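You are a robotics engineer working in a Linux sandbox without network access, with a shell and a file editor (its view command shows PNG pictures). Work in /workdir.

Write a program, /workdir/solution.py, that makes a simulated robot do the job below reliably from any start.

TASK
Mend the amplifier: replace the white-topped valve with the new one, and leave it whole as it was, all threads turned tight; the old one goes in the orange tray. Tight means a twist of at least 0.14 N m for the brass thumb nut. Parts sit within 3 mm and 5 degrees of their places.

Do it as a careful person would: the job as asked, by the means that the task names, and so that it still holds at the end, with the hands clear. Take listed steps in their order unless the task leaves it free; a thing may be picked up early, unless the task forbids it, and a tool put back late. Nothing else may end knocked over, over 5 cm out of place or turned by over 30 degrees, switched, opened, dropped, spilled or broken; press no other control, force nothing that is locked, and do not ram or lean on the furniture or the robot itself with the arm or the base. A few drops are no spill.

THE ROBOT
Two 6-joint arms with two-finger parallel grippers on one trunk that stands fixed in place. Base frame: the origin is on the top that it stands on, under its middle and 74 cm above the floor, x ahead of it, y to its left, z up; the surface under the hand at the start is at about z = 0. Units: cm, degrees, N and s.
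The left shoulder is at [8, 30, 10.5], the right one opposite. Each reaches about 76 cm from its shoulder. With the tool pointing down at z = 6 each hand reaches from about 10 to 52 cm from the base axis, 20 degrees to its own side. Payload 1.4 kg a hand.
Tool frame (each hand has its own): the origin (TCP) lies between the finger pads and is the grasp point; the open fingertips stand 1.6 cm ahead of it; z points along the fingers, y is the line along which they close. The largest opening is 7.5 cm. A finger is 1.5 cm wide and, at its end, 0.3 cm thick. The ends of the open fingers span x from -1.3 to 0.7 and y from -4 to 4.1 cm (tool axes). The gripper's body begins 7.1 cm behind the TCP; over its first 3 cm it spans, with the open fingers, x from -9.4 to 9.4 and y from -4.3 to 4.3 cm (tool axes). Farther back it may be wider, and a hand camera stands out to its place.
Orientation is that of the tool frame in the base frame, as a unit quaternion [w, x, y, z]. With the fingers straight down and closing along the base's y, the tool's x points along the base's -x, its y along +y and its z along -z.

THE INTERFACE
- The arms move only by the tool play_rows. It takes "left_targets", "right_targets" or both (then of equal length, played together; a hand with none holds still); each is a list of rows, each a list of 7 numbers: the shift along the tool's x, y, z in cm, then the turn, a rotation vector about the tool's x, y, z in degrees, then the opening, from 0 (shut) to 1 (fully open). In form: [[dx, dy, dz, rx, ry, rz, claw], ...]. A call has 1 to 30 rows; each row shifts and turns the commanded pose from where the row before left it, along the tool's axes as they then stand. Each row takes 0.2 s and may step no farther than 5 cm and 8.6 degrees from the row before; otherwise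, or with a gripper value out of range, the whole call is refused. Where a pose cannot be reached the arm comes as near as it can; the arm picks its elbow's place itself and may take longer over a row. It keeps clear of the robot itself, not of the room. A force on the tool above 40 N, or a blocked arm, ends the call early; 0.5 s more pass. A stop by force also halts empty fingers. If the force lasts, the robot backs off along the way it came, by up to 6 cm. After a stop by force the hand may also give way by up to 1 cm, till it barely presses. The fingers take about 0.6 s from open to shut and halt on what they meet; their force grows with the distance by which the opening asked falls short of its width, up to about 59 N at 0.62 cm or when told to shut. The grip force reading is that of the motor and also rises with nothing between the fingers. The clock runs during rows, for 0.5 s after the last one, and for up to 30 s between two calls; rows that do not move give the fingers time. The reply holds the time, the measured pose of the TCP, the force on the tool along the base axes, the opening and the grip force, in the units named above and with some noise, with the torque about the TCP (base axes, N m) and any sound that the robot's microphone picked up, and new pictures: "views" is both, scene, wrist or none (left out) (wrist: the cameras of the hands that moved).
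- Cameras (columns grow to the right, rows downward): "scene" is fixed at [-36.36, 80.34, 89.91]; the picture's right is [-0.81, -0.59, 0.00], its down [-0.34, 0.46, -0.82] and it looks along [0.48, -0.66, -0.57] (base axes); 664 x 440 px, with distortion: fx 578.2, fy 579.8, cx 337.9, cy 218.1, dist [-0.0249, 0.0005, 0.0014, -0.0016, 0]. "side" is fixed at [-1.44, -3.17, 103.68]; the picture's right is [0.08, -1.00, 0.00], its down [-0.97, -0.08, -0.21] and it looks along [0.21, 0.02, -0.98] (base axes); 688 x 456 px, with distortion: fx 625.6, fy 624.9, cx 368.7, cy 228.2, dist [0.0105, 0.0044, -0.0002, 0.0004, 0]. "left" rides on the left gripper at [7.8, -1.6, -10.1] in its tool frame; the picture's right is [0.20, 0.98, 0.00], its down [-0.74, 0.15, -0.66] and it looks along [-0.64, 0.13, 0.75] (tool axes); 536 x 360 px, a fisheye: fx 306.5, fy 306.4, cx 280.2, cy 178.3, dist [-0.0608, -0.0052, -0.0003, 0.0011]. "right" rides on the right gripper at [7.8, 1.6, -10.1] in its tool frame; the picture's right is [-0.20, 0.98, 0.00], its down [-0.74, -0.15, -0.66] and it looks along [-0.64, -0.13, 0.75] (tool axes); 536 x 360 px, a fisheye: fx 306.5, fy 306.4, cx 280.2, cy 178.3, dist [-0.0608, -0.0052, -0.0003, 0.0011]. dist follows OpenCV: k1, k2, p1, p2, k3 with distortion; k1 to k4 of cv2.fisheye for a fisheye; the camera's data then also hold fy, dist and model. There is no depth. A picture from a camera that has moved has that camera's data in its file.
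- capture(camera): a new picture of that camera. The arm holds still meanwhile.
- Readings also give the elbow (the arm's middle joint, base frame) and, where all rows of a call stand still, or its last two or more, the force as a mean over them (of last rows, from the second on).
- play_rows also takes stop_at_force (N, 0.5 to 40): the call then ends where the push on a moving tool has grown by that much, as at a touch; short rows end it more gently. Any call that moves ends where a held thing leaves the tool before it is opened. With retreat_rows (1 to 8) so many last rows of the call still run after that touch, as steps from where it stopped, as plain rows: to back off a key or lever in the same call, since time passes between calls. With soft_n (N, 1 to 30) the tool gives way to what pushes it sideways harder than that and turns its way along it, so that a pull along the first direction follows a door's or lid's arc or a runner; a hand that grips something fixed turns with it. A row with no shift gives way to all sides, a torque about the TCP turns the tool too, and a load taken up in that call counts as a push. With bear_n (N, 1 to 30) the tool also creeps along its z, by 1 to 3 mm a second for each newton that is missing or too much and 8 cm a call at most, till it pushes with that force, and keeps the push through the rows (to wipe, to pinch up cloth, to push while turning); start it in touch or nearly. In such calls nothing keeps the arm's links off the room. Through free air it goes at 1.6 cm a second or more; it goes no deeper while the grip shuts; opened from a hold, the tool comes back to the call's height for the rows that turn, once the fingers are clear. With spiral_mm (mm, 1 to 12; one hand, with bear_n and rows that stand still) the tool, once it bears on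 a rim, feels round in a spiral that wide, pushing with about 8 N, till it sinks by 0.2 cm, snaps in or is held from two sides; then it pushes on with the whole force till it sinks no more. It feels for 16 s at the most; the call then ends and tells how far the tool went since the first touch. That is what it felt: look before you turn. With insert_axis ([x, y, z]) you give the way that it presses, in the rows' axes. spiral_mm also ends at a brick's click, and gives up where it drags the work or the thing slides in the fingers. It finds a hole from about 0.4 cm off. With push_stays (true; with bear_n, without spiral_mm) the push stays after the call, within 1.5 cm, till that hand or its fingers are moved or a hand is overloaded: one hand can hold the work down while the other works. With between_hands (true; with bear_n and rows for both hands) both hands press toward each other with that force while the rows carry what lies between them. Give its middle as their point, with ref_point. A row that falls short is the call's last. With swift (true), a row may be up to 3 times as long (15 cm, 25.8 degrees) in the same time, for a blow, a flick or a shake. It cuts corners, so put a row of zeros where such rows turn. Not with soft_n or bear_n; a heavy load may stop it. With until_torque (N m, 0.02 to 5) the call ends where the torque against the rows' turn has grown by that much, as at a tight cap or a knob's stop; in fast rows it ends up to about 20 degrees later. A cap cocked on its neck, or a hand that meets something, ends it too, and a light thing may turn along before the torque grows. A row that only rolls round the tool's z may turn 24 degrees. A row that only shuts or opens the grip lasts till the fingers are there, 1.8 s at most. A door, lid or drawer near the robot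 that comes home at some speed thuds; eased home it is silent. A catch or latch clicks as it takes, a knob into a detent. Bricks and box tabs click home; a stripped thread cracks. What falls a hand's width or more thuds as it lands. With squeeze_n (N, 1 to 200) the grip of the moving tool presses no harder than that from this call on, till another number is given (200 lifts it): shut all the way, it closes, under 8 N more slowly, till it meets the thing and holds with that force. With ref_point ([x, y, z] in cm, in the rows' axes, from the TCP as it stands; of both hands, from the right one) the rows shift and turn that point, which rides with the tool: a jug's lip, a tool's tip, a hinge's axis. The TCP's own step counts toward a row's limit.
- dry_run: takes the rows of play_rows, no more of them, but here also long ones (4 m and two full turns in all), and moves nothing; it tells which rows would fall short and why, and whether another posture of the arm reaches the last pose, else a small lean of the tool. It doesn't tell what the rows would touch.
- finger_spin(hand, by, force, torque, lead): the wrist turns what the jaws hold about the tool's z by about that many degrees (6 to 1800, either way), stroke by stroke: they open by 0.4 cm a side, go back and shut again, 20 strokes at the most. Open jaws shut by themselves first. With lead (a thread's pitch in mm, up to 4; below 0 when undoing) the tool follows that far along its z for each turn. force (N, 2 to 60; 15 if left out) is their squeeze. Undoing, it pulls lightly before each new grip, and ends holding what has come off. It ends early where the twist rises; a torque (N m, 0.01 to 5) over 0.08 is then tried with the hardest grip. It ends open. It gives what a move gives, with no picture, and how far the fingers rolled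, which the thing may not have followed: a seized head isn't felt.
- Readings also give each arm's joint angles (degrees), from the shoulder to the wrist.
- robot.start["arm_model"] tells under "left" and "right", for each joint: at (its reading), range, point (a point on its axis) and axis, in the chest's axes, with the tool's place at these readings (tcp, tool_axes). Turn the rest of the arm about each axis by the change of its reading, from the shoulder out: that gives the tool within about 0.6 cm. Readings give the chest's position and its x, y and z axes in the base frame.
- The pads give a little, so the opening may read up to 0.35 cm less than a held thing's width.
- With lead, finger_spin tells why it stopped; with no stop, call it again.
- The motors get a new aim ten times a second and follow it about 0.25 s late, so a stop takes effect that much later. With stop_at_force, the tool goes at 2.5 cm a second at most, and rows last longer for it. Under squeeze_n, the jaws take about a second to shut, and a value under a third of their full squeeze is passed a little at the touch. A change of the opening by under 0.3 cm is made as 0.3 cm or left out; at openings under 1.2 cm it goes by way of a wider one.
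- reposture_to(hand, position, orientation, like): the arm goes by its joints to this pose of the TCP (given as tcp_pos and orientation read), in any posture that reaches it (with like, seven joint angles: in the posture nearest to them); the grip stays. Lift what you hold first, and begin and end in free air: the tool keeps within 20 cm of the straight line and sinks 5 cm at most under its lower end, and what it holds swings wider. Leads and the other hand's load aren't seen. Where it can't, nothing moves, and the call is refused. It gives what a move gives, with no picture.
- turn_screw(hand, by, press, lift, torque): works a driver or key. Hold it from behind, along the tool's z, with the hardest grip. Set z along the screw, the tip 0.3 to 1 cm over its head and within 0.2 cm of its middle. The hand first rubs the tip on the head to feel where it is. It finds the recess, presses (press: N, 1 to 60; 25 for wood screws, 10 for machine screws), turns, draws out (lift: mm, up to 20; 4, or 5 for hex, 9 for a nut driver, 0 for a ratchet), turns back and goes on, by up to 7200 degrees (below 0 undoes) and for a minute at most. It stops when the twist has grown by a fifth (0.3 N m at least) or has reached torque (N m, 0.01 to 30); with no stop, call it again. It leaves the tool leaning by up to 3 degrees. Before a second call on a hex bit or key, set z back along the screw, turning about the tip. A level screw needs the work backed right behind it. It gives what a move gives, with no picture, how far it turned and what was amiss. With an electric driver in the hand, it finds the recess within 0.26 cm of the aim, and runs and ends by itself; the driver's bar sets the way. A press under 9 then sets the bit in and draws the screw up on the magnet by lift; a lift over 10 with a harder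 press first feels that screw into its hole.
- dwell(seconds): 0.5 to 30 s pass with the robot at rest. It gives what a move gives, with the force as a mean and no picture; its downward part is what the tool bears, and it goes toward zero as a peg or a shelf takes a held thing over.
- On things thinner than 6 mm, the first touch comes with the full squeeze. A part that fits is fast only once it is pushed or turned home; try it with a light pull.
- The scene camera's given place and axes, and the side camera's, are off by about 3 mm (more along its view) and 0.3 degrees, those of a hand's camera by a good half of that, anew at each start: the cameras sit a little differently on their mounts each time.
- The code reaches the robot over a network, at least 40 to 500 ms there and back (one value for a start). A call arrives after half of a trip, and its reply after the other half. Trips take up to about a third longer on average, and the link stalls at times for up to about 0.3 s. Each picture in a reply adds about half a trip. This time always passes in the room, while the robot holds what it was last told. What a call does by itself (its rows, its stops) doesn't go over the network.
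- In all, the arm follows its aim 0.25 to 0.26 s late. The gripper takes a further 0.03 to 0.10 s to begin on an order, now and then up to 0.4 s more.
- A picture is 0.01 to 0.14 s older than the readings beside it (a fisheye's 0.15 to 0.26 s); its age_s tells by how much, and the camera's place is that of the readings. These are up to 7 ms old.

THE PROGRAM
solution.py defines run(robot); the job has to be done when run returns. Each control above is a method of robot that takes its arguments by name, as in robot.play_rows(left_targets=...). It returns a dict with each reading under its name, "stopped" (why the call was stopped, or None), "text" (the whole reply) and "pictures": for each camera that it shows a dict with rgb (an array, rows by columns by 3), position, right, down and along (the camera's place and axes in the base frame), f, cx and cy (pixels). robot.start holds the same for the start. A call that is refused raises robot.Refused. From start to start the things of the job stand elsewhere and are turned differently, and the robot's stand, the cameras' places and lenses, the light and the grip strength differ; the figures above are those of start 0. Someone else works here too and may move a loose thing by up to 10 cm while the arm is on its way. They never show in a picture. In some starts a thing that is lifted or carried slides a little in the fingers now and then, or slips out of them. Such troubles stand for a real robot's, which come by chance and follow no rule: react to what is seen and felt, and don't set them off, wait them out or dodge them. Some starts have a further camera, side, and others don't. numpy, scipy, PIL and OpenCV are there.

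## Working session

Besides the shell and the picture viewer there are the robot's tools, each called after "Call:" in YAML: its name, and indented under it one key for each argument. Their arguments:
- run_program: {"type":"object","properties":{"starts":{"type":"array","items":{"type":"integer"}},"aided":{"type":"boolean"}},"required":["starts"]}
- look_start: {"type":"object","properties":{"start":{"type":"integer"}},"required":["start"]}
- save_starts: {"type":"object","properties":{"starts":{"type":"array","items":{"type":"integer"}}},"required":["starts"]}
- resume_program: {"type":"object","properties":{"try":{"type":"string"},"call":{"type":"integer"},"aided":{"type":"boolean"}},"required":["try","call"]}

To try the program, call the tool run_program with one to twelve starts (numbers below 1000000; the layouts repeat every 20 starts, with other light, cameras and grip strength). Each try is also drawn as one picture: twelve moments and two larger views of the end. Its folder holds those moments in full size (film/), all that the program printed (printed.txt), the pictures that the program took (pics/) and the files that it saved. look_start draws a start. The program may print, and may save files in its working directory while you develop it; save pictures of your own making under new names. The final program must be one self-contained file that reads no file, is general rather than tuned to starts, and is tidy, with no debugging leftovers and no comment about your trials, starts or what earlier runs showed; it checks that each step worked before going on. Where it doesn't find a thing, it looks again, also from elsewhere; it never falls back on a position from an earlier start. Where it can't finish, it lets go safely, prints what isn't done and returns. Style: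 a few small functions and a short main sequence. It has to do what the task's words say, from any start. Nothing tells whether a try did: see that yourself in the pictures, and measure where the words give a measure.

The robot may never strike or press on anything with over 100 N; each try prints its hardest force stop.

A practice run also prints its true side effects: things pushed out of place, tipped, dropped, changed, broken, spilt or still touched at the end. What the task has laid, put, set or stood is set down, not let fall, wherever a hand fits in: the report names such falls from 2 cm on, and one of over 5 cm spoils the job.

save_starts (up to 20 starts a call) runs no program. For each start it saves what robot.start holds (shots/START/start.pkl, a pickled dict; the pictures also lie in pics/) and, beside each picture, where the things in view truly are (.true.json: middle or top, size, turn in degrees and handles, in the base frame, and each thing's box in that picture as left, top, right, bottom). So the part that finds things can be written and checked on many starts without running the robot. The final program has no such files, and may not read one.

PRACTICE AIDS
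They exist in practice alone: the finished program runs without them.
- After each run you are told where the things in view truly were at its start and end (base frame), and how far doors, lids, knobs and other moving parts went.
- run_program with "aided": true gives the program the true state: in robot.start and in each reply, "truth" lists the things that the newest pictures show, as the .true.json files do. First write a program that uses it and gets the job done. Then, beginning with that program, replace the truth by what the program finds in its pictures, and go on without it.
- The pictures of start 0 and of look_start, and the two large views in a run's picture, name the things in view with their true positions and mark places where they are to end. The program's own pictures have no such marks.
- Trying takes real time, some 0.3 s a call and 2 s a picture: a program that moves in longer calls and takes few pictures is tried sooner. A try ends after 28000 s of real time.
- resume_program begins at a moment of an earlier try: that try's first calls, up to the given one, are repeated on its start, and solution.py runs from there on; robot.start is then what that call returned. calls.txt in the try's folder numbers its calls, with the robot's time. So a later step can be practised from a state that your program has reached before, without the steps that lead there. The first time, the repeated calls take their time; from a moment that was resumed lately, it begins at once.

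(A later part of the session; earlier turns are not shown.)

View /workdir/v/z.png

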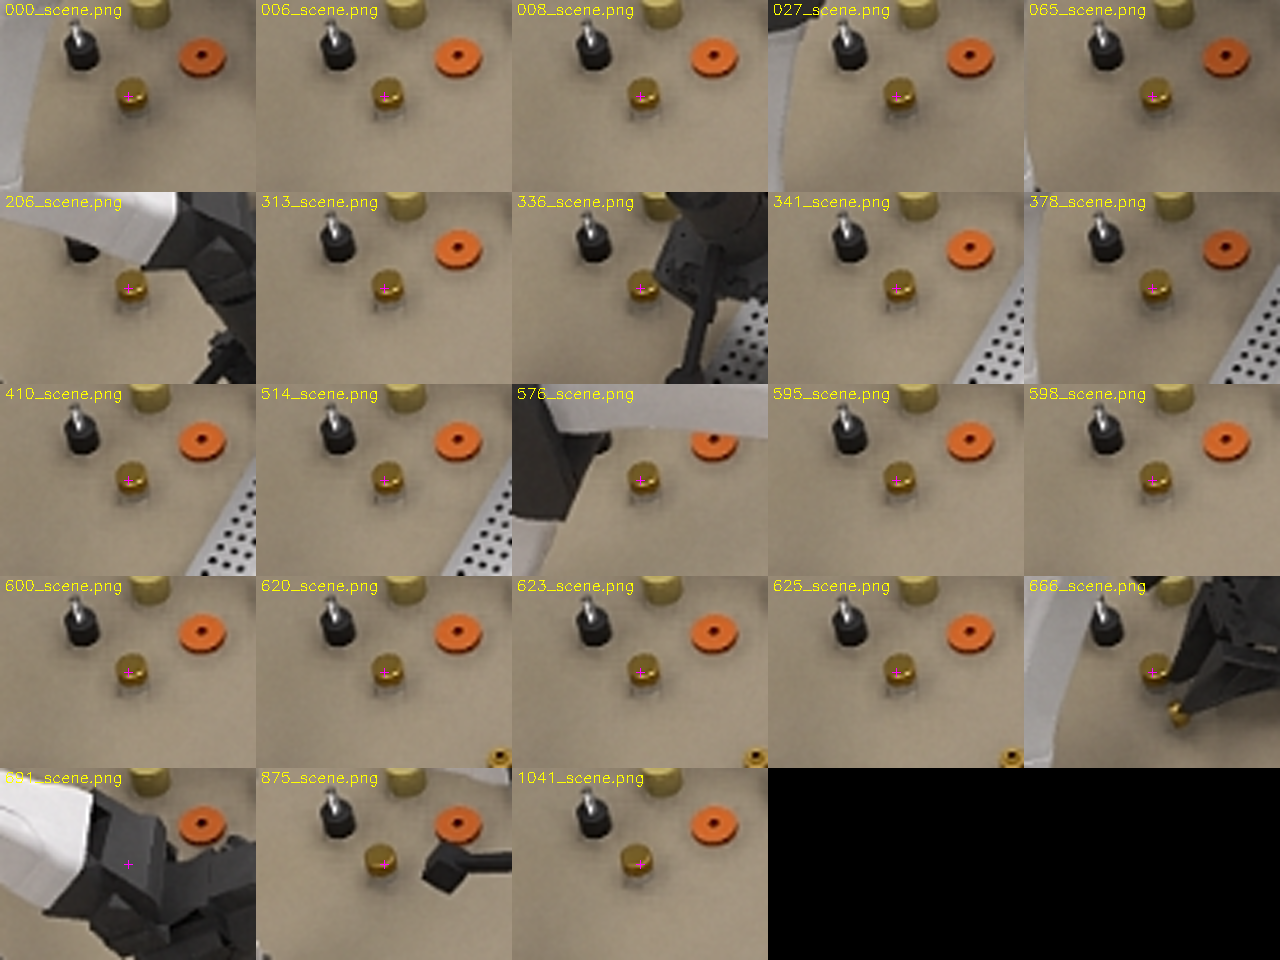

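```bash
cd /workdir; cat src/i_handle.py; cat dev/plan.py
```

```text
# ---------------------------------------------------------------- handling things

GAP, PUSH = 1.4, 2.6
SLOPES = (0, 10, 20, 28, 34)


def comfort(margin):
    """A score for clearances: room counts only up to a comfortable amount, and none rules a choice out."""
    return np.where(margin > 0, -2 * np.exp(-np.maximum(margin, 0)), -np.inf)


def best(scores):
    return np.unravel_index(np.argmax(scores), np.shape(scores))


def room_round(world, thing, places):
    """The gap between a thing at these poses and everything else."""
    return (world.distance(apply(places, thing.balls[:, :3]), [thing]) - thing.balls[:, 3]).min(-1)


def rate(arm, thing, T):
    """Scores for tool poses at which a thing is taken or put down from above. A whim blurs them, to try other ways."""
    margin = arm.margin(raised(T, 0.6 * (thing is arm.held)), thing.width + GAP, [thing])
    fine = margin > 0
    score = comfort(margin) + arm.world.rng.normal(0, arm.world.whim, margin.shape)
    score[fine] += comfort(arm.margin(raised(T[fine], thing.lift), thing.width + GAP, [thing])) / 2
    score[fine] -= norm((arm.solve(T[fine]) - REST) / [500, 500, 500, 900, 300, 500])
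    return score


def grip_scores(arm, thing, grips):
    """The grips with which this arm could hold the thing now, and their scores."""
    if thing.parent in arm.world.arms:
        grip = inv(thing.relative())
        alike = (norm(rotvec(grips @ inv(grip))) < 25) & (norm((grips - grip)[:, :3, 3]) < 1.8)
        return grip[None], np.array([0 if thing is arm.held and alike.any() else -np.inf])
    T, off_centre = thing.pose() @ grips, norm(apply(grips, [PAD])[:, 0, :2])
    scores = rate(arm, thing, T) - 3 * abs(T[:, 2, 1]) + off_centre * (2 if thing.keyed else -1)
    if thing.parent:
        scores += -40 * arm.side_force(T) ** 2 if thing.keyed else steep(None, grips)
    else:
        sight = np.linspace((T @ arm.camera.relative())[:, :3, 3], T[:, :3, 3] + T[:, :3, 2], 12)
        scores += 5 * np.minimum(arm.world.distance(sight, [thing], clutter=False).min(0) - 0.5, 0)
    return grips, scores


def plan_direct(arm, thing, goals, grips, liking):
    """(score, arm, grip, goal) for the best way in which one arm brings the thing to one of the goals."""
    grips, scores = grip_scores(arm, thing, grips)
    ranked = np.argsort(-scores)[:max(1, np.isfinite(scores).sum())]
    usable = np.r_[ranked[:30], ranked[30::len(ranked) // 50 + 1]]
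    grips = grips[usable]
    scores = scores[usable] + rate(arm, thing, goals[:, None] @ grips) + liking(goals[:, None], grips)
    goal, grip = best(scores)
    return scores[goal, grip], arm, grips[grip], goals[goal]


def plan_handover(giver, thing, goals, grips, liking):
    """(score, giver, its grip, the thing's pose where the hands meet, the other hand's grip)."""
    world, taker, width = giver.world, giver.world.other(giver), thing.width + GAP
    firsts, first_scores = grip_scores(giver, thing, thing.grips)
    second_scores = (rate(taker, thing, goals[:, None] @ grips) + liking(goals[:, None], grips)).max(0)
    a, b = np.argsort(-first_scores)[:80], np.argsort(-second_scores)[:60]
    mine, theirs = giver.bulk(width), taker.bulk(width)
    apart = gaps(apply(firsts[a, None], mine[:, :3]), mine[:, 3], apply(grips[None, b], theirs[:, :3]), theirs[:, 3])
    pairs = first_scores[a, None] + second_scores[b] + comfort(apart - 1.3)
    meetings = random_poses(world.rng, 4000, (12, -22, 7), (42, 22, 32))
    filled = apply(meetings, thing.balls[:, :3])
    meetings = meetings[(np.minimum(world.distance(filled, [thing]), filled[..., 2]) - thing.balls[:, 3]).min(1) > 3]
    plans = [(-np.inf,)]
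    for i, j in zip(*np.unravel_index(np.argsort(-pairs, None)[:min(40, np.isfinite(pairs).sum())], pairs.shape)):
        first, second = meetings @ firsts[a[i]], meetings[:, None] @ [grips[b[j]], raised(grips[b[j]], 4.5)]
        room = np.minimum(giver.chain.room(giver.solve(first)), taker.chain.room(taker.solve(second)).min(1))
        for k in sorted(np.flatnonzero(room > 6), key=lambda k: first[k, 2, 3] - min(room[k], 14))[:8]:
            giving, taking = giver.limbs(giver.solve(first[k])), taker.limbs(taker.solve(second[k, 0]))
            margin = min(giver.margin(first[k] @ [pose(), pose(UP * -4)], width, [thing], taking).min(),
                         taker.margin(second[k], width, [thing], giving).min())
            score = pairs[i, j] + comfort(margin - 1.5) - first[k, 2, 3] / 50
            plans.append((score, giver, firsts[a[i]], meetings[k], grips[b[j]]))
    return max(plans, key=lambda plan: plan[0])


def clamp(arm, thing, squeeze):
    """Shut the fingers on a thing and check its width."""
    if abs(arm.jaws(0, squeeze) - thing.width + 0.15) > 0.4:
        arm.jaws(thing.width + GAP)
        raise Failed(f"the fingers missed the {thing.name}")


def reach(arm, thing, grip, way):
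    """Put the open fingers round a thing, coming from this far away (a vector) and looking at it twice."""
    arm.opening = thing.width + GAP
    arm.travel(arm.solve(pose(way) @ thing.pose() @ grip))
    arm.world.confirm(arm, thing)
    arm.settle(pose(way) @ thing.pose() @ grip, within=0.3)
    arm.settle(pose(way * 0.1) @ thing.pose() @ grip, within=0.3)
    arm.world.confirm(arm, thing)
    arm.settle(thing.pose() @ grip, within=0.13)


def take(arm, thing):
    clamp(arm, thing, thing.squeeze)
    thing.move_to(arm, [0.12, 0.12, 0.12, 1.5, 1.5, 2])
    arm.held = thing


def let_go(arm):
    thing, arm.held = arm.held, None
    thing.move_to(None, [0.2, 0.2, 0.2, 3, 3, 3])
    arm.jaws(thing.width + GAP)


def holding(arm, T):
    """The tool pose that brings the held thing to a pose."""
    return T @ inv(arm.held.relative())


def pull_out(arm):
    """Pull the held valve straight up, ever harder, until it is out of its socket."""
    start = arm.tool()
    for height in np.arange(0.8, 7, 0.4):
        arm.run_rows(arm.solve(np.array([raised(start, height - 0.2), raised(start, height)])))
        P("pull %.1f" % height, arm.tool()[:3, 3] - start[:3, 3], rotvec(inv(start) @ arm.tool()), arm.read("force"))  # DEV
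        if arm.tool()[2, 3] > start[2, 3] + PIN_LENGTH:
            return


def pick(arm, thing, grip):
    world, plugged = arm.world, thing.keyed and thing.parent
    world.other(arm).travel(REST)
    reach(arm, thing, grip, UP * thing.lift)
    take(arm, thing)
    above = raised(arm.tool(), thing.lift)
    if plugged:
        pull_out(arm)
    arm.slide(above, 0.4)
    world.confirm(arm, thing)


def hand_over(giver, thing, meeting, grip):
    taker = giver.world.other(giver)
    taker.travel(REST)
    giver.travel(giver.solve(holding(giver, meeting)))
    giver.world.confirm(giver, thing)
    reach(taker, thing, grip, thing.pose()[:3, 2] * 4.5)
    take(taker, thing)
    giver.held = None
    giver.jaws(thing.width + GAP)
    giver.slide(giver.tool() @ pose(UP * -4))
    giver.travel(REST)
    giver.world.confirm(taker, thing)


def plan_push(world, thing, way):
    """(score, arm, tool poses) for pushing a thing a little in a level direction, with the tips of the shut fingers."""
    place, corners = pose(way * PUSH) @ thing.pose(), apply(thing.pose(), thing.corners())
    grips = np.array([place, raised(place, thing.lift)])[:, None] @ thing.grips
    access = max(arm.margin(grips, thing.width + GAP, [thing]).min(0).max() for arm in world.arms)
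    been_there = norm((place - thing.last)[:3, 3]) < PUSH
    gain = comfort(room_round(world, thing, place) + 0.2) + 2 * (access - been_there) - norm(place[:3, 3] - (28, 0, 0)) / 10
    edge = thing.middle() + way * np.min((corners - thing.middle()) @ way)
    tips = np.repeat(random_poses(world.rng, 20000, (-2, 0, 0), (0.8, 0, 0))[:, None], 4, 1)
    tips[:, 2:, 0, 3], tips[:, ::3, 2, 3] = PUSH, 3
    paths = pose([*edge[:2], corners[:, 2].max() - 0.5], UP * heading(way)) @ tips[tips[:, 0, 2, 2] < -0.7] @ pose(UP * -1.5)
    scores = [comfort(arm.margin(paths, 0, [thing]).min(1)) + 5 * np.minimum(arm.margin(paths[:, 1], 0), 0.4)
              for arm in world.arms]
    side, k = best(scores)
    return scores[side][k] + 4 * gain, world.arms[side], paths[k]


def nudge(world, thing):
    """Push a thing that lies too close to others to be gripped towards the open."""
    along = heading(thing.pose()[:3, 2 if abs(thing.pose()[2, 2]) < 0.7 else 0])
    ways = [turned(along + yaw)[:3, 0] for yaw in (0, 90, 180, 270)]
    score, arm, path = max((plan_push(world, thing, way) for way in ways), key=lambda plan: plan[0])
    P("nudge", thing.name, arm.side, score, path[1:3, :3, 3].ravel(), "tilt %.0f" % (180 - lean(path[0])), thing.middle())  # DEV
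    if np.isfinite(score):
        world.other(arm).travel(REST)
        arm.jaws(0, 25)
        arm.travel(arm.solve(path[0]))
        for T in path:
            arm.settle(T, within=0.3, tries=2)


def bring(world, thing, goals, grips, liking, may_turn=True):
    """Get a thing into a hand with one of these grips, so that it can go to one of the goals. Returns arm and goal."""
    for _ in range(6):
        if may_turn and thing is world.new and not thing.parent and not find_roll(world, thing):
            park(world, thing, thing.middle())
            continue
        plans = [plan_direct(arm, thing, goals, grips, liking) for arm in world.arms]
        score, arm, grip, goal = max(plans, key=lambda plan: plan[0])
        P("direct", thing.name, "%.2f" % score, arm.side, grip[:3, 3], "tilt %.0f" % (180 - lean(grip)), goal[:3, 3], "lean %.0f" % lean(goal))  # DEV
        if np.isfinite(score) and arm.held:
            return arm, goal
        if np.isfinite(score):
            pick(arm, thing, grip)
            continue
        plans = [plan_handover(arm, thing, goals, grips, liking) for arm in world.arms if may_turn and not thing.round]
        score, *plan = max(plans, key=lambda plan: plan[0], default=[score])
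        P("handover", score, plan and (plan[0].side, "tilt %.0f cam %.1f" % (180 - lean(plan[1]), plan[1][2, 0]), plan[2][:3, 3], plan[2][:3, 2], "tilt %.0f yaw %.0f" % (180 - lean(plan[3]), heading(plan[3][:3, 0]))))  # DEV
        if np.isfinite(score) and plan[0].held:
            hand_over(plan[0], thing, *plan[2:])
        elif np.isfinite(score):
            pick(plan[0], thing, plan[1])
        elif may_turn:
            park(world, thing, goals[0, :3, 3])
        else:
            break
    size_up(world, goals[0, :3, 3] if thing.parent in world.arms else thing.middle())
    if not thing.parent and not any(np.isfinite(grip_scores(arm, thing, thing.grips)[1]).any() for arm in world.arms):
        nudge(world, thing)
    raise Failed(f"no way to bring the {thing.name} to its place")


def set_down(arm, place):
    thing = arm.held
    try:
        arm.settle(holding(arm, raised(place, 0.6)), within=0.2, tries=4)
    except Failed:
        arm.world.avoid(apply(place, thing.balls[:, :3]))
        raise
    arm.slide(holding(arm, raised(place, -0.1)), 0.25)
    let_go(arm)
    arm.slide(raised(arm.tool(), thing.lift))


def carry(arm, place):
    """Carry the held thing to above a pose."""
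    arm.world.other(arm).travel(REST)
    arm.travel(arm.solve(holding(arm, raised(place, arm.held.lift))))
    return arm.world.confirm(arm, arm.held)


def laid(thing, T, floor=0.0):
    """A pose moved up or down until the thing just touches a floor."""
    return raised(T, floor - apply(T, thing.corners())[:, 2].min())


def can_be_righted(world, nut, places):
    """Whether a nut that lies on its side at these poses can be taken from its top, so that it can be stood up."""
    yaws = angle_about(UP, np.eye(3)[0], places[:, :3, 2])
    T = np.array([grips_at([*place[:2, 3], 1], [yaw], [42]) for place, yaw in zip(places, yaws)])
    return np.any([arm.margin(T, nut.width + GAP, [nut]) > 0.2 for arm in world.arms], 0) & (abs(places[:, 2:3, 2]) < 0.7)


def park(world, thing, near):
    """Lay a thing on a free piece of the table near a point, well clear of tall things and if possible the right way up."""
    def liking(places, grips):
        spots, up = places[..., :3, 3], places[..., 2, 2]
        beside, above = room_round(world, thing, places), world.distance(spots + UP * 24)
        room = np.minimum(beside, 7) + np.minimum(above, 19) + np.minimum(spots[..., 0], 25) / 2
        settled = -abs(up) if thing.keyed else up - abs(up) * norm(places[..., :2, 2])
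        righted = thing.round and can_be_righted(world, thing, places[:, 0])
        return room / 5 - norm((spots - near)[..., :2]) / 30 + 7 * settled + 2.5 * righted

    def somewhere(rest):
        tipped = turned(rng.uniform(0, 360)) @ pose(r=(0, -rng.choice(slopes), 0))
        return laid(thing, pose(rng.uniform((12, -40, 0), (45, 40, 0))) @ tipped @ rest @ turned(rng.choice(rolls)))

    rng = world.rng
    slopes, rolls = ([0], [0]) if thing is world.guard else (SLOPES if thing.keyed else SLOPES[:3], AROUND)
    places = np.array([somewhere(thing.rests[k % 2 * rng.integers(len(thing.rests))]) for k in range(4000)])
    arm, place = bring(world, thing, places[room_round(world, thing, places) > 1.5][:700], thing.grips, liking, may_turn=False)
    carry(arm, place)
    set_down(arm, place)
    if place[2, 2] < 0.999 or not recognise(world, [world.view(arm.camera)], thing, [place]):
        locate(world, thing)


def line_up(arm, seat, within=0.07):
    """Bring the held thing to a pose on the amplifier, as the camera sees both."""
    world, thing = arm.world, arm.held
    for _ in range(4):
        arm.settle(holding(arm, world.amplifier.pose() @ seat), thing.relative()[:3, 3], within * 0.8, 8)
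        error = misfit(arm, thing, seat)
        if norm(error[:3, 3] * [1, 1, 0.4]) < within and norm(rotvec(error)) < 1:
            break


def misfit(arm, thing, seat):
    """The pose of a thing, seen anew, in the frame of its seat on the amplifier. A load may have bent the joints."""
    world = arm.world
    for _ in range(2):
        if set(world.confirm(arm, thing)) & set(world.assembly()):
            P("   misfit", (inv(world.amplifier.pose() @ seat) @ thing.pose())[:3, 3], rotvec(inv(world.amplifier.pose() @ seat) @ thing.pose()), arm.read("force"))  # DEV
            return inv(world.amplifier.pose() @ seat) @ thing.pose()
        world.belief.loosen(arm.play, PLAY * 3)
    raise Failed("the amplifier is not where it was")


def lower_onto(arm, seat, rim, enough):
    """Lower the held thing onto its seat until it is below the height `enough`; off its mark it stops at `rim`.

    A thing that will not go in is laid down, so that it is taken afresh.
    """
    world, thing = arm.world, arm.held
    carry(arm, world.amplifier.pose() @ seat)
    for attempt in range(9):
        aside = pose(turned(137.5 * attempt)[:3, 0] * 0.07 * np.sqrt(max(0, attempt - 1)))
        line_up(arm, aside @ raised(seat, rim + 0.3))
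        arm.slide(holding(arm, world.amplifier.pose() @ aside @ raised(seat, rim - 0.9)), 0.15)
        height = apply(misfit(arm, thing, seat), thing.ends)[:, 2].max()
        P(" lowered", thing.name, attempt, round(height, 2))  # DEV
        if height < enough:
            return
        if thing.round or height > rim:
            sight = thing.middle() - arm.camera.pose()[:3, 3]
            thing.local = pose(sight @ arm.tool()[:3, :3] / sight[2] * (rim - height) * 0.7) @ thing.local
        arm.slide(raised(arm.tool(), 0.5), 0.25)
    arm.slide(holding(arm, world.amplifier.pose() @ raised(seat, thing.lift)))
    park(world, thing, thing.middle())
    raise Failed(f"the {thing.name} does not go in")


def leave_seated(arm, seat):
    """Check that the held thing sits in its place on the amplifier, let go of it and see that it stays."""
    thing = arm.held
    if apply(misfit(arm, thing, seat), thing.ends)[:, 2].max() > 0.3:
        raise Failed(f"the {thing.name} does not sit in its place")
    let_go(arm)
    thing.put(seat, FLAT * 0.1, arm.world.amplifier)
    arm.slide(raised(arm.tool(), thing.lift))
    if norm(apply(misfit(arm, thing, seat), thing.ends) - thing.ends).max() > 0.25:
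        raise Failed(f"the {thing.name} did not stay in its place")


def steep(goals, grips):
    """A liking for grips with the wrist right above the thing, so that pulling and pushing do not bend it."""
    off = norm(grips[:, 2, :3] - unit([-0.22, 0, -1]))
    return np.where(off < 0.33, -20 * off ** 2, -np.inf)


"""plan-only worlds from the truth: from plan import *; w=layout(n)"""
import sys
_a=sys.argv; sys.argv=['x','plan']
_n=__name__; __name__='x'; exec(open('/workdir/dev/fake.py').read()); __name__=_n; sys.argv=_a
def layout(n,bare=True):
    global TRUTH
    r=Fake(n); TRUTH=r.start['truth']; w=World(r)
    for t in (w.amplifier,w.tray,w.holder,w.new): t.put(candidates(0,t)[0]@t.rests[0])
    w.new.put(w.new.relative()@turned(100))
    for v in w.valves: v.put(v.seat,parent=w.amplifier)
    if not bare:
        w.guard.put(pose(UP*GUARD_Z),parent=w.amplifier)
        for nut in w.nuts: nut.put(pose((nut.stud,0,GUARD_Z)),parent=w.amplifier)
    w.old=w.valves[1]; w.chart([0])
    for a in w.arms: r.q[a.side]=REST.copy(); r.cmd[a.side]=a.command=a.chain.tool(REST)
    w.call('dwell',seconds=1)
    return w
```

```bash
cd /workdir; cat src/g_world.py src/k_job.py; cat runs/037_start166/printed.txt
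```

```text
# ---------------------------------------------------------------- the room

PAD = np.array([-0.2, 0.0, 1.0])
AROUND = np.arange(0, 360, 15)
NUT_GRIP = np.array([0.0, 0.0, 0.95])
FLAT = np.array([1.0, 1.0, 0.0, 0.0, 0.0, 8.0])
ASKEW = np.array([1.0, 1.0, 1.0, 8.0, 8.0, 8.0])
IN_SOCKET = np.array([0.0, 0.0, 0.0, 0.2, 0.2, 0.0])
IN_FINGERS = np.array([0.025, 0.01, 0.06, 0.3, 1.0, 0.7])


def grips_at(point, yaws, tilts):
    """Tool poses from above with the pads at a point, the camera towards each yaw and lowered by each tilt."""
    return np.array([pose(point, UP * yaw) @ upside_down(0) @ pose(r=(0, -tilt, 0)) @ pose(-PAD)
                     for tilt in tilts for yaw in yaws])


def upside_down(height):
    return pose(UP * height, (180, 0, 0))


def lying(radius, middle):
    """The pose of a round thing on its side."""
    return pose(UP * radius, (0, 90, 0)) @ pose(UP * -middle)


def guard_traits():
    grips = np.vstack([grips_at((x, 0, abs(tilt) / 100 - 0.7), (0, 180), [tilt])
                       for x in (0, -6, 6) for tilt in range(-30, 31, 5)])
    return dict(rests=[pose(UP * GUARD_DEPTH), upside_down(0)],
                width=5.2, squeeze=50, lift=3.3, ends=[(x, 0, 0) for x in STUDS],
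                grips=np.vstack([grips, upside_down(-GUARD_DEPTH) @ grips]),
                balls=np.array([(x, y, -0.7, 0.7) for x in np.linspace(-10.5, 10.5, 15) for y in (-2, 2)]))


def nut_traits():
    return dict(rests=[pose(), upside_down(NUT_HEIGHT)] + [turned(angle) @ lying(1.03, 0.8) for angle in AROUND[::3]],
                width=2.1, squeeze=25, lift=1.9, ends=[UP * 0], round=True, tight=True,
                grips=np.vstack([grips_at(UP * z, AROUND, range(-180, 180, 9)) for z in (0.35, 0.95, 1.15)]),
                balls=np.array([(0, 0, 0.75, 1.1)]))


def valve_traits():
    across = [grips_at(UP * z, AROUND, sign * np.arange(60, 140, 15)) @ pose(UP * depth)
              for z in (2.2, 3, 5.2, 7.3) for sign in (-1, 1) for depth in (0, 0.3)]
    return dict(rests=[turned(angle) @ lying(1.47, 5.2) for angle in (0, 180)],
                width=2.9, squeeze=25, lift=3.6, ends=[UP * 0], keyed=True,
                grips=np.vstack([grips_at(UP * 7.3, AROUND, range(4, 47, 6)), *across]),
                balls=np.array([(0, 0, 0.9, 1)] + [(0, 0, z, 1.5) for z in (2.4, 3.8, 5.2, 6.7, 8.1)]))


class World:
    """The robot, its last reading and what is known of the things around it.

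    A thing has `rests`, the poses in which it can lie on the table. One that is handled also has a `seat` on the amplifier,
    the `ends` at which it is fitted, `grips`, its `width` between the fingers, their `squeeze`, the `lift` that frees it
    and `balls` that fill it.
    """

    def __init__(self, robot):
        self.robot, self.reading, self.belief = robot, dict(robot.start), Belief()
        self.things, self.rng, self.whim = [], np.random.default_rng(0), 0.0
        self.amplifier = self.add("amplifier", amplifier_solids(),
                                  rests=[turned(angle) @ pose((0, -3.2, 0)) for angle in (0, -25, 25, 180)])
        self.tray = self.add("tray", tray_solids(), rests=[turned(angle) for angle in (0, 60, 120)])
        self.holder = self.add("valve holder", holder_solids(), rests=[pose()], round=True)
        self.guard = self.add("guard", guard_solids(), seat=pose(UP * GUARD_Z), **guard_traits())
        nut, valve = nut_traits(), valve_traits()
        self.nuts = [self.add("thumb nut", nut_solids(), seat=pose((x, 0, GUARD_Z)), **nut) for x in STUDS]
        self.valves = [self.add("valve", valve_solids("glass"), seat=pose((x, 0, SEAT_Z), UP * -90), **valve) for x in SOCKETS]
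        self.new, self.old = self.add("new valve", valve_solids("getter"), **valve), None
        self.arms = [Arm(self, "left"), Arm(self, "right")]
        self.hands = [arm.hand for arm in self.arms]
        self.cameras = [Thing(name, [], self.belief) for name in ("scene", "side") if name in robot.start["pictures"]]
        for camera in self.cameras:
            camera.put(camera_pose(robot.start["pictures"][camera.name]), [0.3, 0.3, 0.6, 0.33, 0.33, 0.33])
        self.heights = np.full(GRID[::2, ::2, 0].shape, TALLEST)
        self.clutter = np.full((1, 1, 1), 50.0)

    def add(self, name, solids, **traits):
        self.things.append(Thing(name, solids, self.belief, **traits))
        return self.things[-1]

    def call(self, control, **arguments):
        reply = getattr(self.robot, control)(**arguments)
        self.reading.update(reply)
        for arm in self.arms:
            arm.update()
        self.trace(control, arguments, reply)  # DEV
        for arm in self.arms:
            arm.check_hold()
        return reply

    def other(self, arm):
        return self.arms[arm is self.arms[0]]

    def placed(self):
        lost = [thing for thing in self.things if thing.local is None]
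        return [thing for thing in self.things if thing not in lost and thing.parent not in lost]

    def scene(self):
        return self.placed() + self.hands

    def assembly(self):
        return [thing for thing in self.placed() if self.amplifier in (thing, thing.parent)]

    def view(self, camera, picture=None):
        picture = picture or self.call("capture", camera=camera.name)["pictures"][camera.name]
        balls = [arm.limbs() if camera is arm.camera else arm.filled()[20:] for arm in self.arms]
        return View(picture, camera, np.vstack([MAST, *balls]) * [1, 1, 1, 0.9])

    def needed(self, thing):
        """The share of its outline that a thing has to show: less if it is held, more for the guard's like holes."""
        return 0.25 if thing.parent in self.arms else 0.72 if thing is self.guard and not thing.parent else 0.42

    def match(self, view, things):
        """Fit things to a view. Returns those that it shows, with the share of outline found; others change nothing."""
        things, saved = list(dict.fromkeys(things)), self.belief.save()
        while things:
            shares, lengths = np.transpose(fit(view, things, self.scene(), self.belief))
            self.note(view, things, shares, lengths)  # DEV
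            surplus = shares + (lengths < 10) - [self.needed(thing) for thing in things]
            if surplus.min() > 0:
                view.eye = view.camera.pose()
                return {thing: share for thing, share, length in zip(things, shares, lengths) if length >= 10}
            self.belief.restore(saved)
            things.pop(surplus.argmin())
        return {}

    def doubt(self, thing, much):
        """Allow for a thing having slid in the fingers or on the table, or leaning in its socket."""
        if thing.keyed and thing.parent is self.amplifier:
            thing.loosen(IN_SOCKET * much)
        if thing.parent in self.arms:
            thing.loosen(IN_FINGERS * much, thing.parent.tool() @ pose(PAD))
        else:
            (thing.parent or thing).loosen(FLAT * 0.04 * much, pose(thing.middle()))

    def confirm(self, arm, thing):
        """Look at a thing again, together with the amplifier. Returns all that was seen."""
        view, guesses = self.view(arm.camera), []
        for loose in {self.amplifier, self.guard} & set(self.assembly()):
            loose.loosen(FLAT * 0.015)
        saved = self.belief.save()
        for much in (0.3, 9):
            self.belief.restore(saved)
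            self.doubt(thing, much)
            seen = self.match(view, self.assembly() + [thing])
            guesses.append((seen.get(thing, 0) - 0.015 * much, seen, self.belief.save()))
            if guesses[0][0] > 0.85:
                break
        _, seen, saved = max(guesses, key=lambda guess: guess[0])
        self.belief.restore(saved)
        if thing not in seen or thing is self.guard and not thing.parent and self.off_by_holes(view):
            raise Failed(f"the {thing.name} is not where it was")
        return seen

    def off_by_holes(self, view):
        """Whether the guard fits a view better when it is slid along by some rows of its like holes."""
        guard, scores = self.guard.twin(Belief()), {}
        scene = [guard if thing is self.guard else thing for thing in self.scene()]
        for rows in range(-4, 5):
            guard.put(self.guard.pose() @ pose((rows * HOLE_PITCH, 0, 0)))
            outline = Outline(view, [guard], scene)
            miss, trust = outline.edges(outline.pixels(), 2)
            scores[rows] = np.sum(((abs(miss) < 1) & (trust > 0.2)) - 0.5)
        P("   holes", np.array(list(scores.values())) - scores[0])  # DEV
        return max(scores.values()) > scores[0] + 10

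    def chart(self, views):
        """Map all that is neither bare table nor a known thing as clutter."""
        for view in views:
            self.heights = carve(self.heights, view)
        self.heights[self.distance(GRID[::2, ::2] + UP * 1.5, clutter=False) < 1.5] = 0
        free = np.arange(45) >= ndimage.grey_opening(self.heights, 2)[..., None]
        self.clutter = ndimage.distance_transform_edt(free) - 0.5

    def avoid(self, points):
        """Map the table under these points as clutter, though no view has shown any there."""
        self.heights = np.maximum(self.heights, 6 * (norm(GRID[::2, ::2, None, :2] - points[:, :2]).min(-1) < 2))
        self.chart([])

    def distance(self, points, ignore=(), clutter=True):
        """How far points are from the things and the clutter."""
        flat = points.reshape(-1, 3)
        least = ndimage.map_coordinates(self.clutter, (flat - GRID[0, 0]).T, order=1, mode="nearest") + 50 * (not clutter)
        for thing in self.placed():
            if thing not in ignore:
                local = apply(inv(thing.pose()), flat)
                close = np.flatnonzero(np.einsum("ij,ij->i", local, local) < (norm(thing.corners()).max() + 7) ** 2)
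                for solid in (s for s in thing.solids if s.hard and len(close)):
                    near = close[norm(local[close] - solid.centre) < solid.radius + 7]
                    least[near] = np.minimum(least[near], solid.distance(local[near]))
        return least.reshape(points.shape[:-1])


# ---------------------------------------------------------------- the job

MISHAPS = Failed, ValueError, IndexError  # a search among no choices at all raises one of the last two


def take_off(world, thing):
    """Take a nut or the guard off the amplifier and lay it on the table."""
    if thing in world.nuts and thing.parent is world.amplifier:
        unscrew(world, thing)
    park(world, thing, thing.middle())


def pick_out_old_valve(world):
    """See which of the valves has the white top."""
    view = look_at(world, world.valves[1].middle(), 26, world.amplifier.pose()[:3, 1] * 0.5 - UP)
    if world.amplifier not in world.match(view, world.assembly()):
        raise Failed("the amplifier is not where it was")
    brightness = [np.median(view.probe(view.tones, apply(valve.pose(), rod(0.8, 7.6, 8.8)))[0][:, 0]) for valve in world.valves]
    P("tops", brightness)  # DEV
    if max(brightness) < np.median(brightness) + 0.1:
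        raise Failed("no valve has a white top")
    world.old = world.valves[np.argmax(brightness)]
    for valve in world.valves:
        valve.solids = valve_solids("white" if valve is world.old else "getter")


def put_in_tray(world, valve):
    """Pull the old valve and lay it in the tray."""
    def places():
        return world.tray.pose() @ [laid(valve, turned(yaw) @ pose(r=(0, -slope, 0)) @ valve.rests[0] @ turned(roll), TRAY_FLOOR)
                                    for yaw in (-110, -90, -70, 70, 90, 110) for slope in SLOPES for roll in AROUND]

    def liking(goals, grips):
        return -3 * goals[..., 2, 2]

    if valve.parent is not world.tray:
        arm, place = bring(world, valve, places(), valve.grips, liking)
        place = inv(world.tray.pose()) @ place
        carry(arm, world.tray.pose() @ place)
        world.tray.loosen(ASKEW * 0.2)
        world.confirm(arm, world.tray)
        set_down(arm, world.tray.pose() @ place)
        find_again(world, valve)
        if valve.parent is not world.tray:
            raise Failed("the old valve did not stay in the tray")


def plug_in(world, valve):
    """Set the new valve's pins in the free socket and push until it is home."""
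    def liking(goals, grips):
        return steep(goals, grips) - abs(grips[:, 1, 0])

    seat = valve.seat = world.old.seat
    grips = grips_at(UP * 7.3, range(-45, 46, 15), (10, 16, 22, 28))
    arm, _ = bring(world, valve, world.amplifier.pose() @ [seat], grips, liking)
    lower_onto(arm, seat, PIN_LENGTH, PIN_LENGTH - 0.17)
    for force in range(4, 34, 4):
        arm.press(holding(arm, world.amplifier.pose() @ seat), valve.relative()[:3, 3], -force)
        if misfit(arm, valve, seat)[2, 3] < 0.2:
            break
    arm.press(holding(arm, world.amplifier.pose() @ seat), valve.relative()[:3, 3], -force - 3)
    arm.press(arm.tool(), PAD, 0)
    leave_seated(arm, seat)


def put_guard_on(world, guard):
    seat = guard.seat
    arm, _ = bring(world, guard, world.amplifier.pose() @ [seat], guard.grips, steep)
    lower_onto(arm, seat, STUD_Z - GUARD_Z + 0.2, 1.1)
    arm.slide(holding(arm, world.amplifier.pose() @ raised(seat, -0.1)), 0.2)
    leave_seated(arm, seat)


def put_nut_on(world, nut):
    seat = raised(nut.seat, THREAD)
    if nut.parent is not world.amplifier:
        arm, goal = bring(world, nut, world.amplifier.pose() @ seat @ [turned(yaw) for yaw in AROUND], UPRIGHT_GRIPS, steep)
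        seat = inv(world.amplifier.pose()) @ goal
        lower_onto(arm, seat, STUD_Z - GUARD_Z - THREAD, 0.25)
        leave_seated(arm, seat)
    tighten(world, nut)


def withdraw(world):
    """Get the hands clear after a mishap. A thing that is still between the fingers stays there."""
    for arm in sorted(world.arms, key=lambda arm: bool(arm.held)):
        if not arm.held and not arm.opening:
            arm.jaws(min(OPEN, arm.read("gripper_width") + GAP))
        arm.retreat()


def find_again(world, thing):
    """Make sure of where a thing is: in a hand, on the amplifier, in the tray or on the table."""
    if thing is world.amplifier:
        find_amplifier(world)
    elif thing.parent in world.arms or thing.parent is world.amplifier and still_seated(world, thing):
        return
    elif thing is world.old and white_in_tray(world):
        thing.put(raised(turned(90), TRAY_FLOOR) @ thing.rests[0], parent=world.tray)
    else:
        locate(world, thing)


def check_places(world, suspects):
    """Look again for the suspects and for each thing through which the fixed cameras now see the table."""
    views = [world.view(camera) for camera in world.cameras]
    for thing in (thing for thing in world.placed() if not thing.parent):
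        inner = apply(thing.pose(), [solid.centre for solid in thing.solids if solid.hard and solid.seen])
        if any(np.mean(np.prod(view.probe(bare_table(view), inner), 0)) > 0.3 for view in views):
            suspects = [thing, *suspects]
    for thing in world.things:
        if thing in suspects:
            find_again(world, thing)


def persist(world, step, *things):
    """Do a step, and after a mishap do it again from where the things then are."""
    name = step.__name__.replace("_", " ")
    needed = {*things, world.tray} if step is put_in_tray else set(things)
    for attempt in range(8):
        P("=====", step.__name__, attempt, "t", world.reading["time"], "call", NCALL[0])  # DEV
        world.whim = 0.1 * max(0, attempt - 1)
        try:
            if attempt:
                withdraw(world)
            check_places(world, needed | {world.amplifier} if attempt else needed - set(world.placed()))
            return step(world, *things)
        except (*MISHAPS, world.robot.Refused) as error:
            P("MISHAP", error, [(f.name, f.lineno) for f in traceback.extract_tb(error.__traceback__)][1:])  # DEV
            print(f"Mishap at '{name}': {error}.")
    raise Failed(f"'{name}' does not succeed")


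def mend(world):
    wake(world)
    persist(world, look_round)
    for thing in (*world.nuts, world.guard):
        persist(world, take_off, thing)
    persist(world, pick_out_old_valve)
    persist(world, put_in_tray, world.old)
    persist(world, plug_in, world.new)
    persist(world, put_guard_on, world.guard)
    for nut in world.nuts:
        persist(world, put_nut_on, nut)


def stand_back(world):
    """Lay down whatever is still in a hand and draw both hands back."""
    for arm in world.arms:
        if arm.held:
            park(world, arm.held, arm.held.middle())
    withdraw(world)


def left_to_do(world):
    done = {"put the old valve in the tray": world.old and world.old.parent is world.tray,
            "plug in the new valve": world.new.parent is world.amplifier,
            "put the guard on": world.guard.parent is world.amplifier,
            "screw the thumb nuts tight": all(nut.tight for nut in world.nuts)}
    return [job for job in done if not done[job]]


def run(robot):
    world = World(robot)
    try:
        mend(world)
        print("The new valve is in, the guard is on, both nuts are tight and the old valve lies in the tray.")
    except (*MISHAPS, robot.Refused) as error:
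        print(f"Stopped: {error}. Not done: {', '.join(left_to_do(world))}.")
    try:
        persist(world, stand_back)
    except Failed:
        print("Not done: draw the hands back.")
Mishap at 'take off': the thumb nut slipped out of the fingers.
Mishap at 'take off': no way to bring the thumb nut to its place.
Mishap at 'take off': no way to bring the thumb nut to its place.
Mishap at 'take off': no way to bring the thumb nut to its place.
Mishap at 'take off': no way to bring the thumb nut to its place.
Mishap at 'take off': no way to bring the thumb nut to its place.
Mishap at 'take off': no way to bring the thumb nut to its place.
Mishap at 'take off': no way to bring the thumb nut to its place.
Stopped: 'take off' does not succeed. Not done: put the old valve in the tray, plug in the new valve, screw the thumb nuts tight.
```

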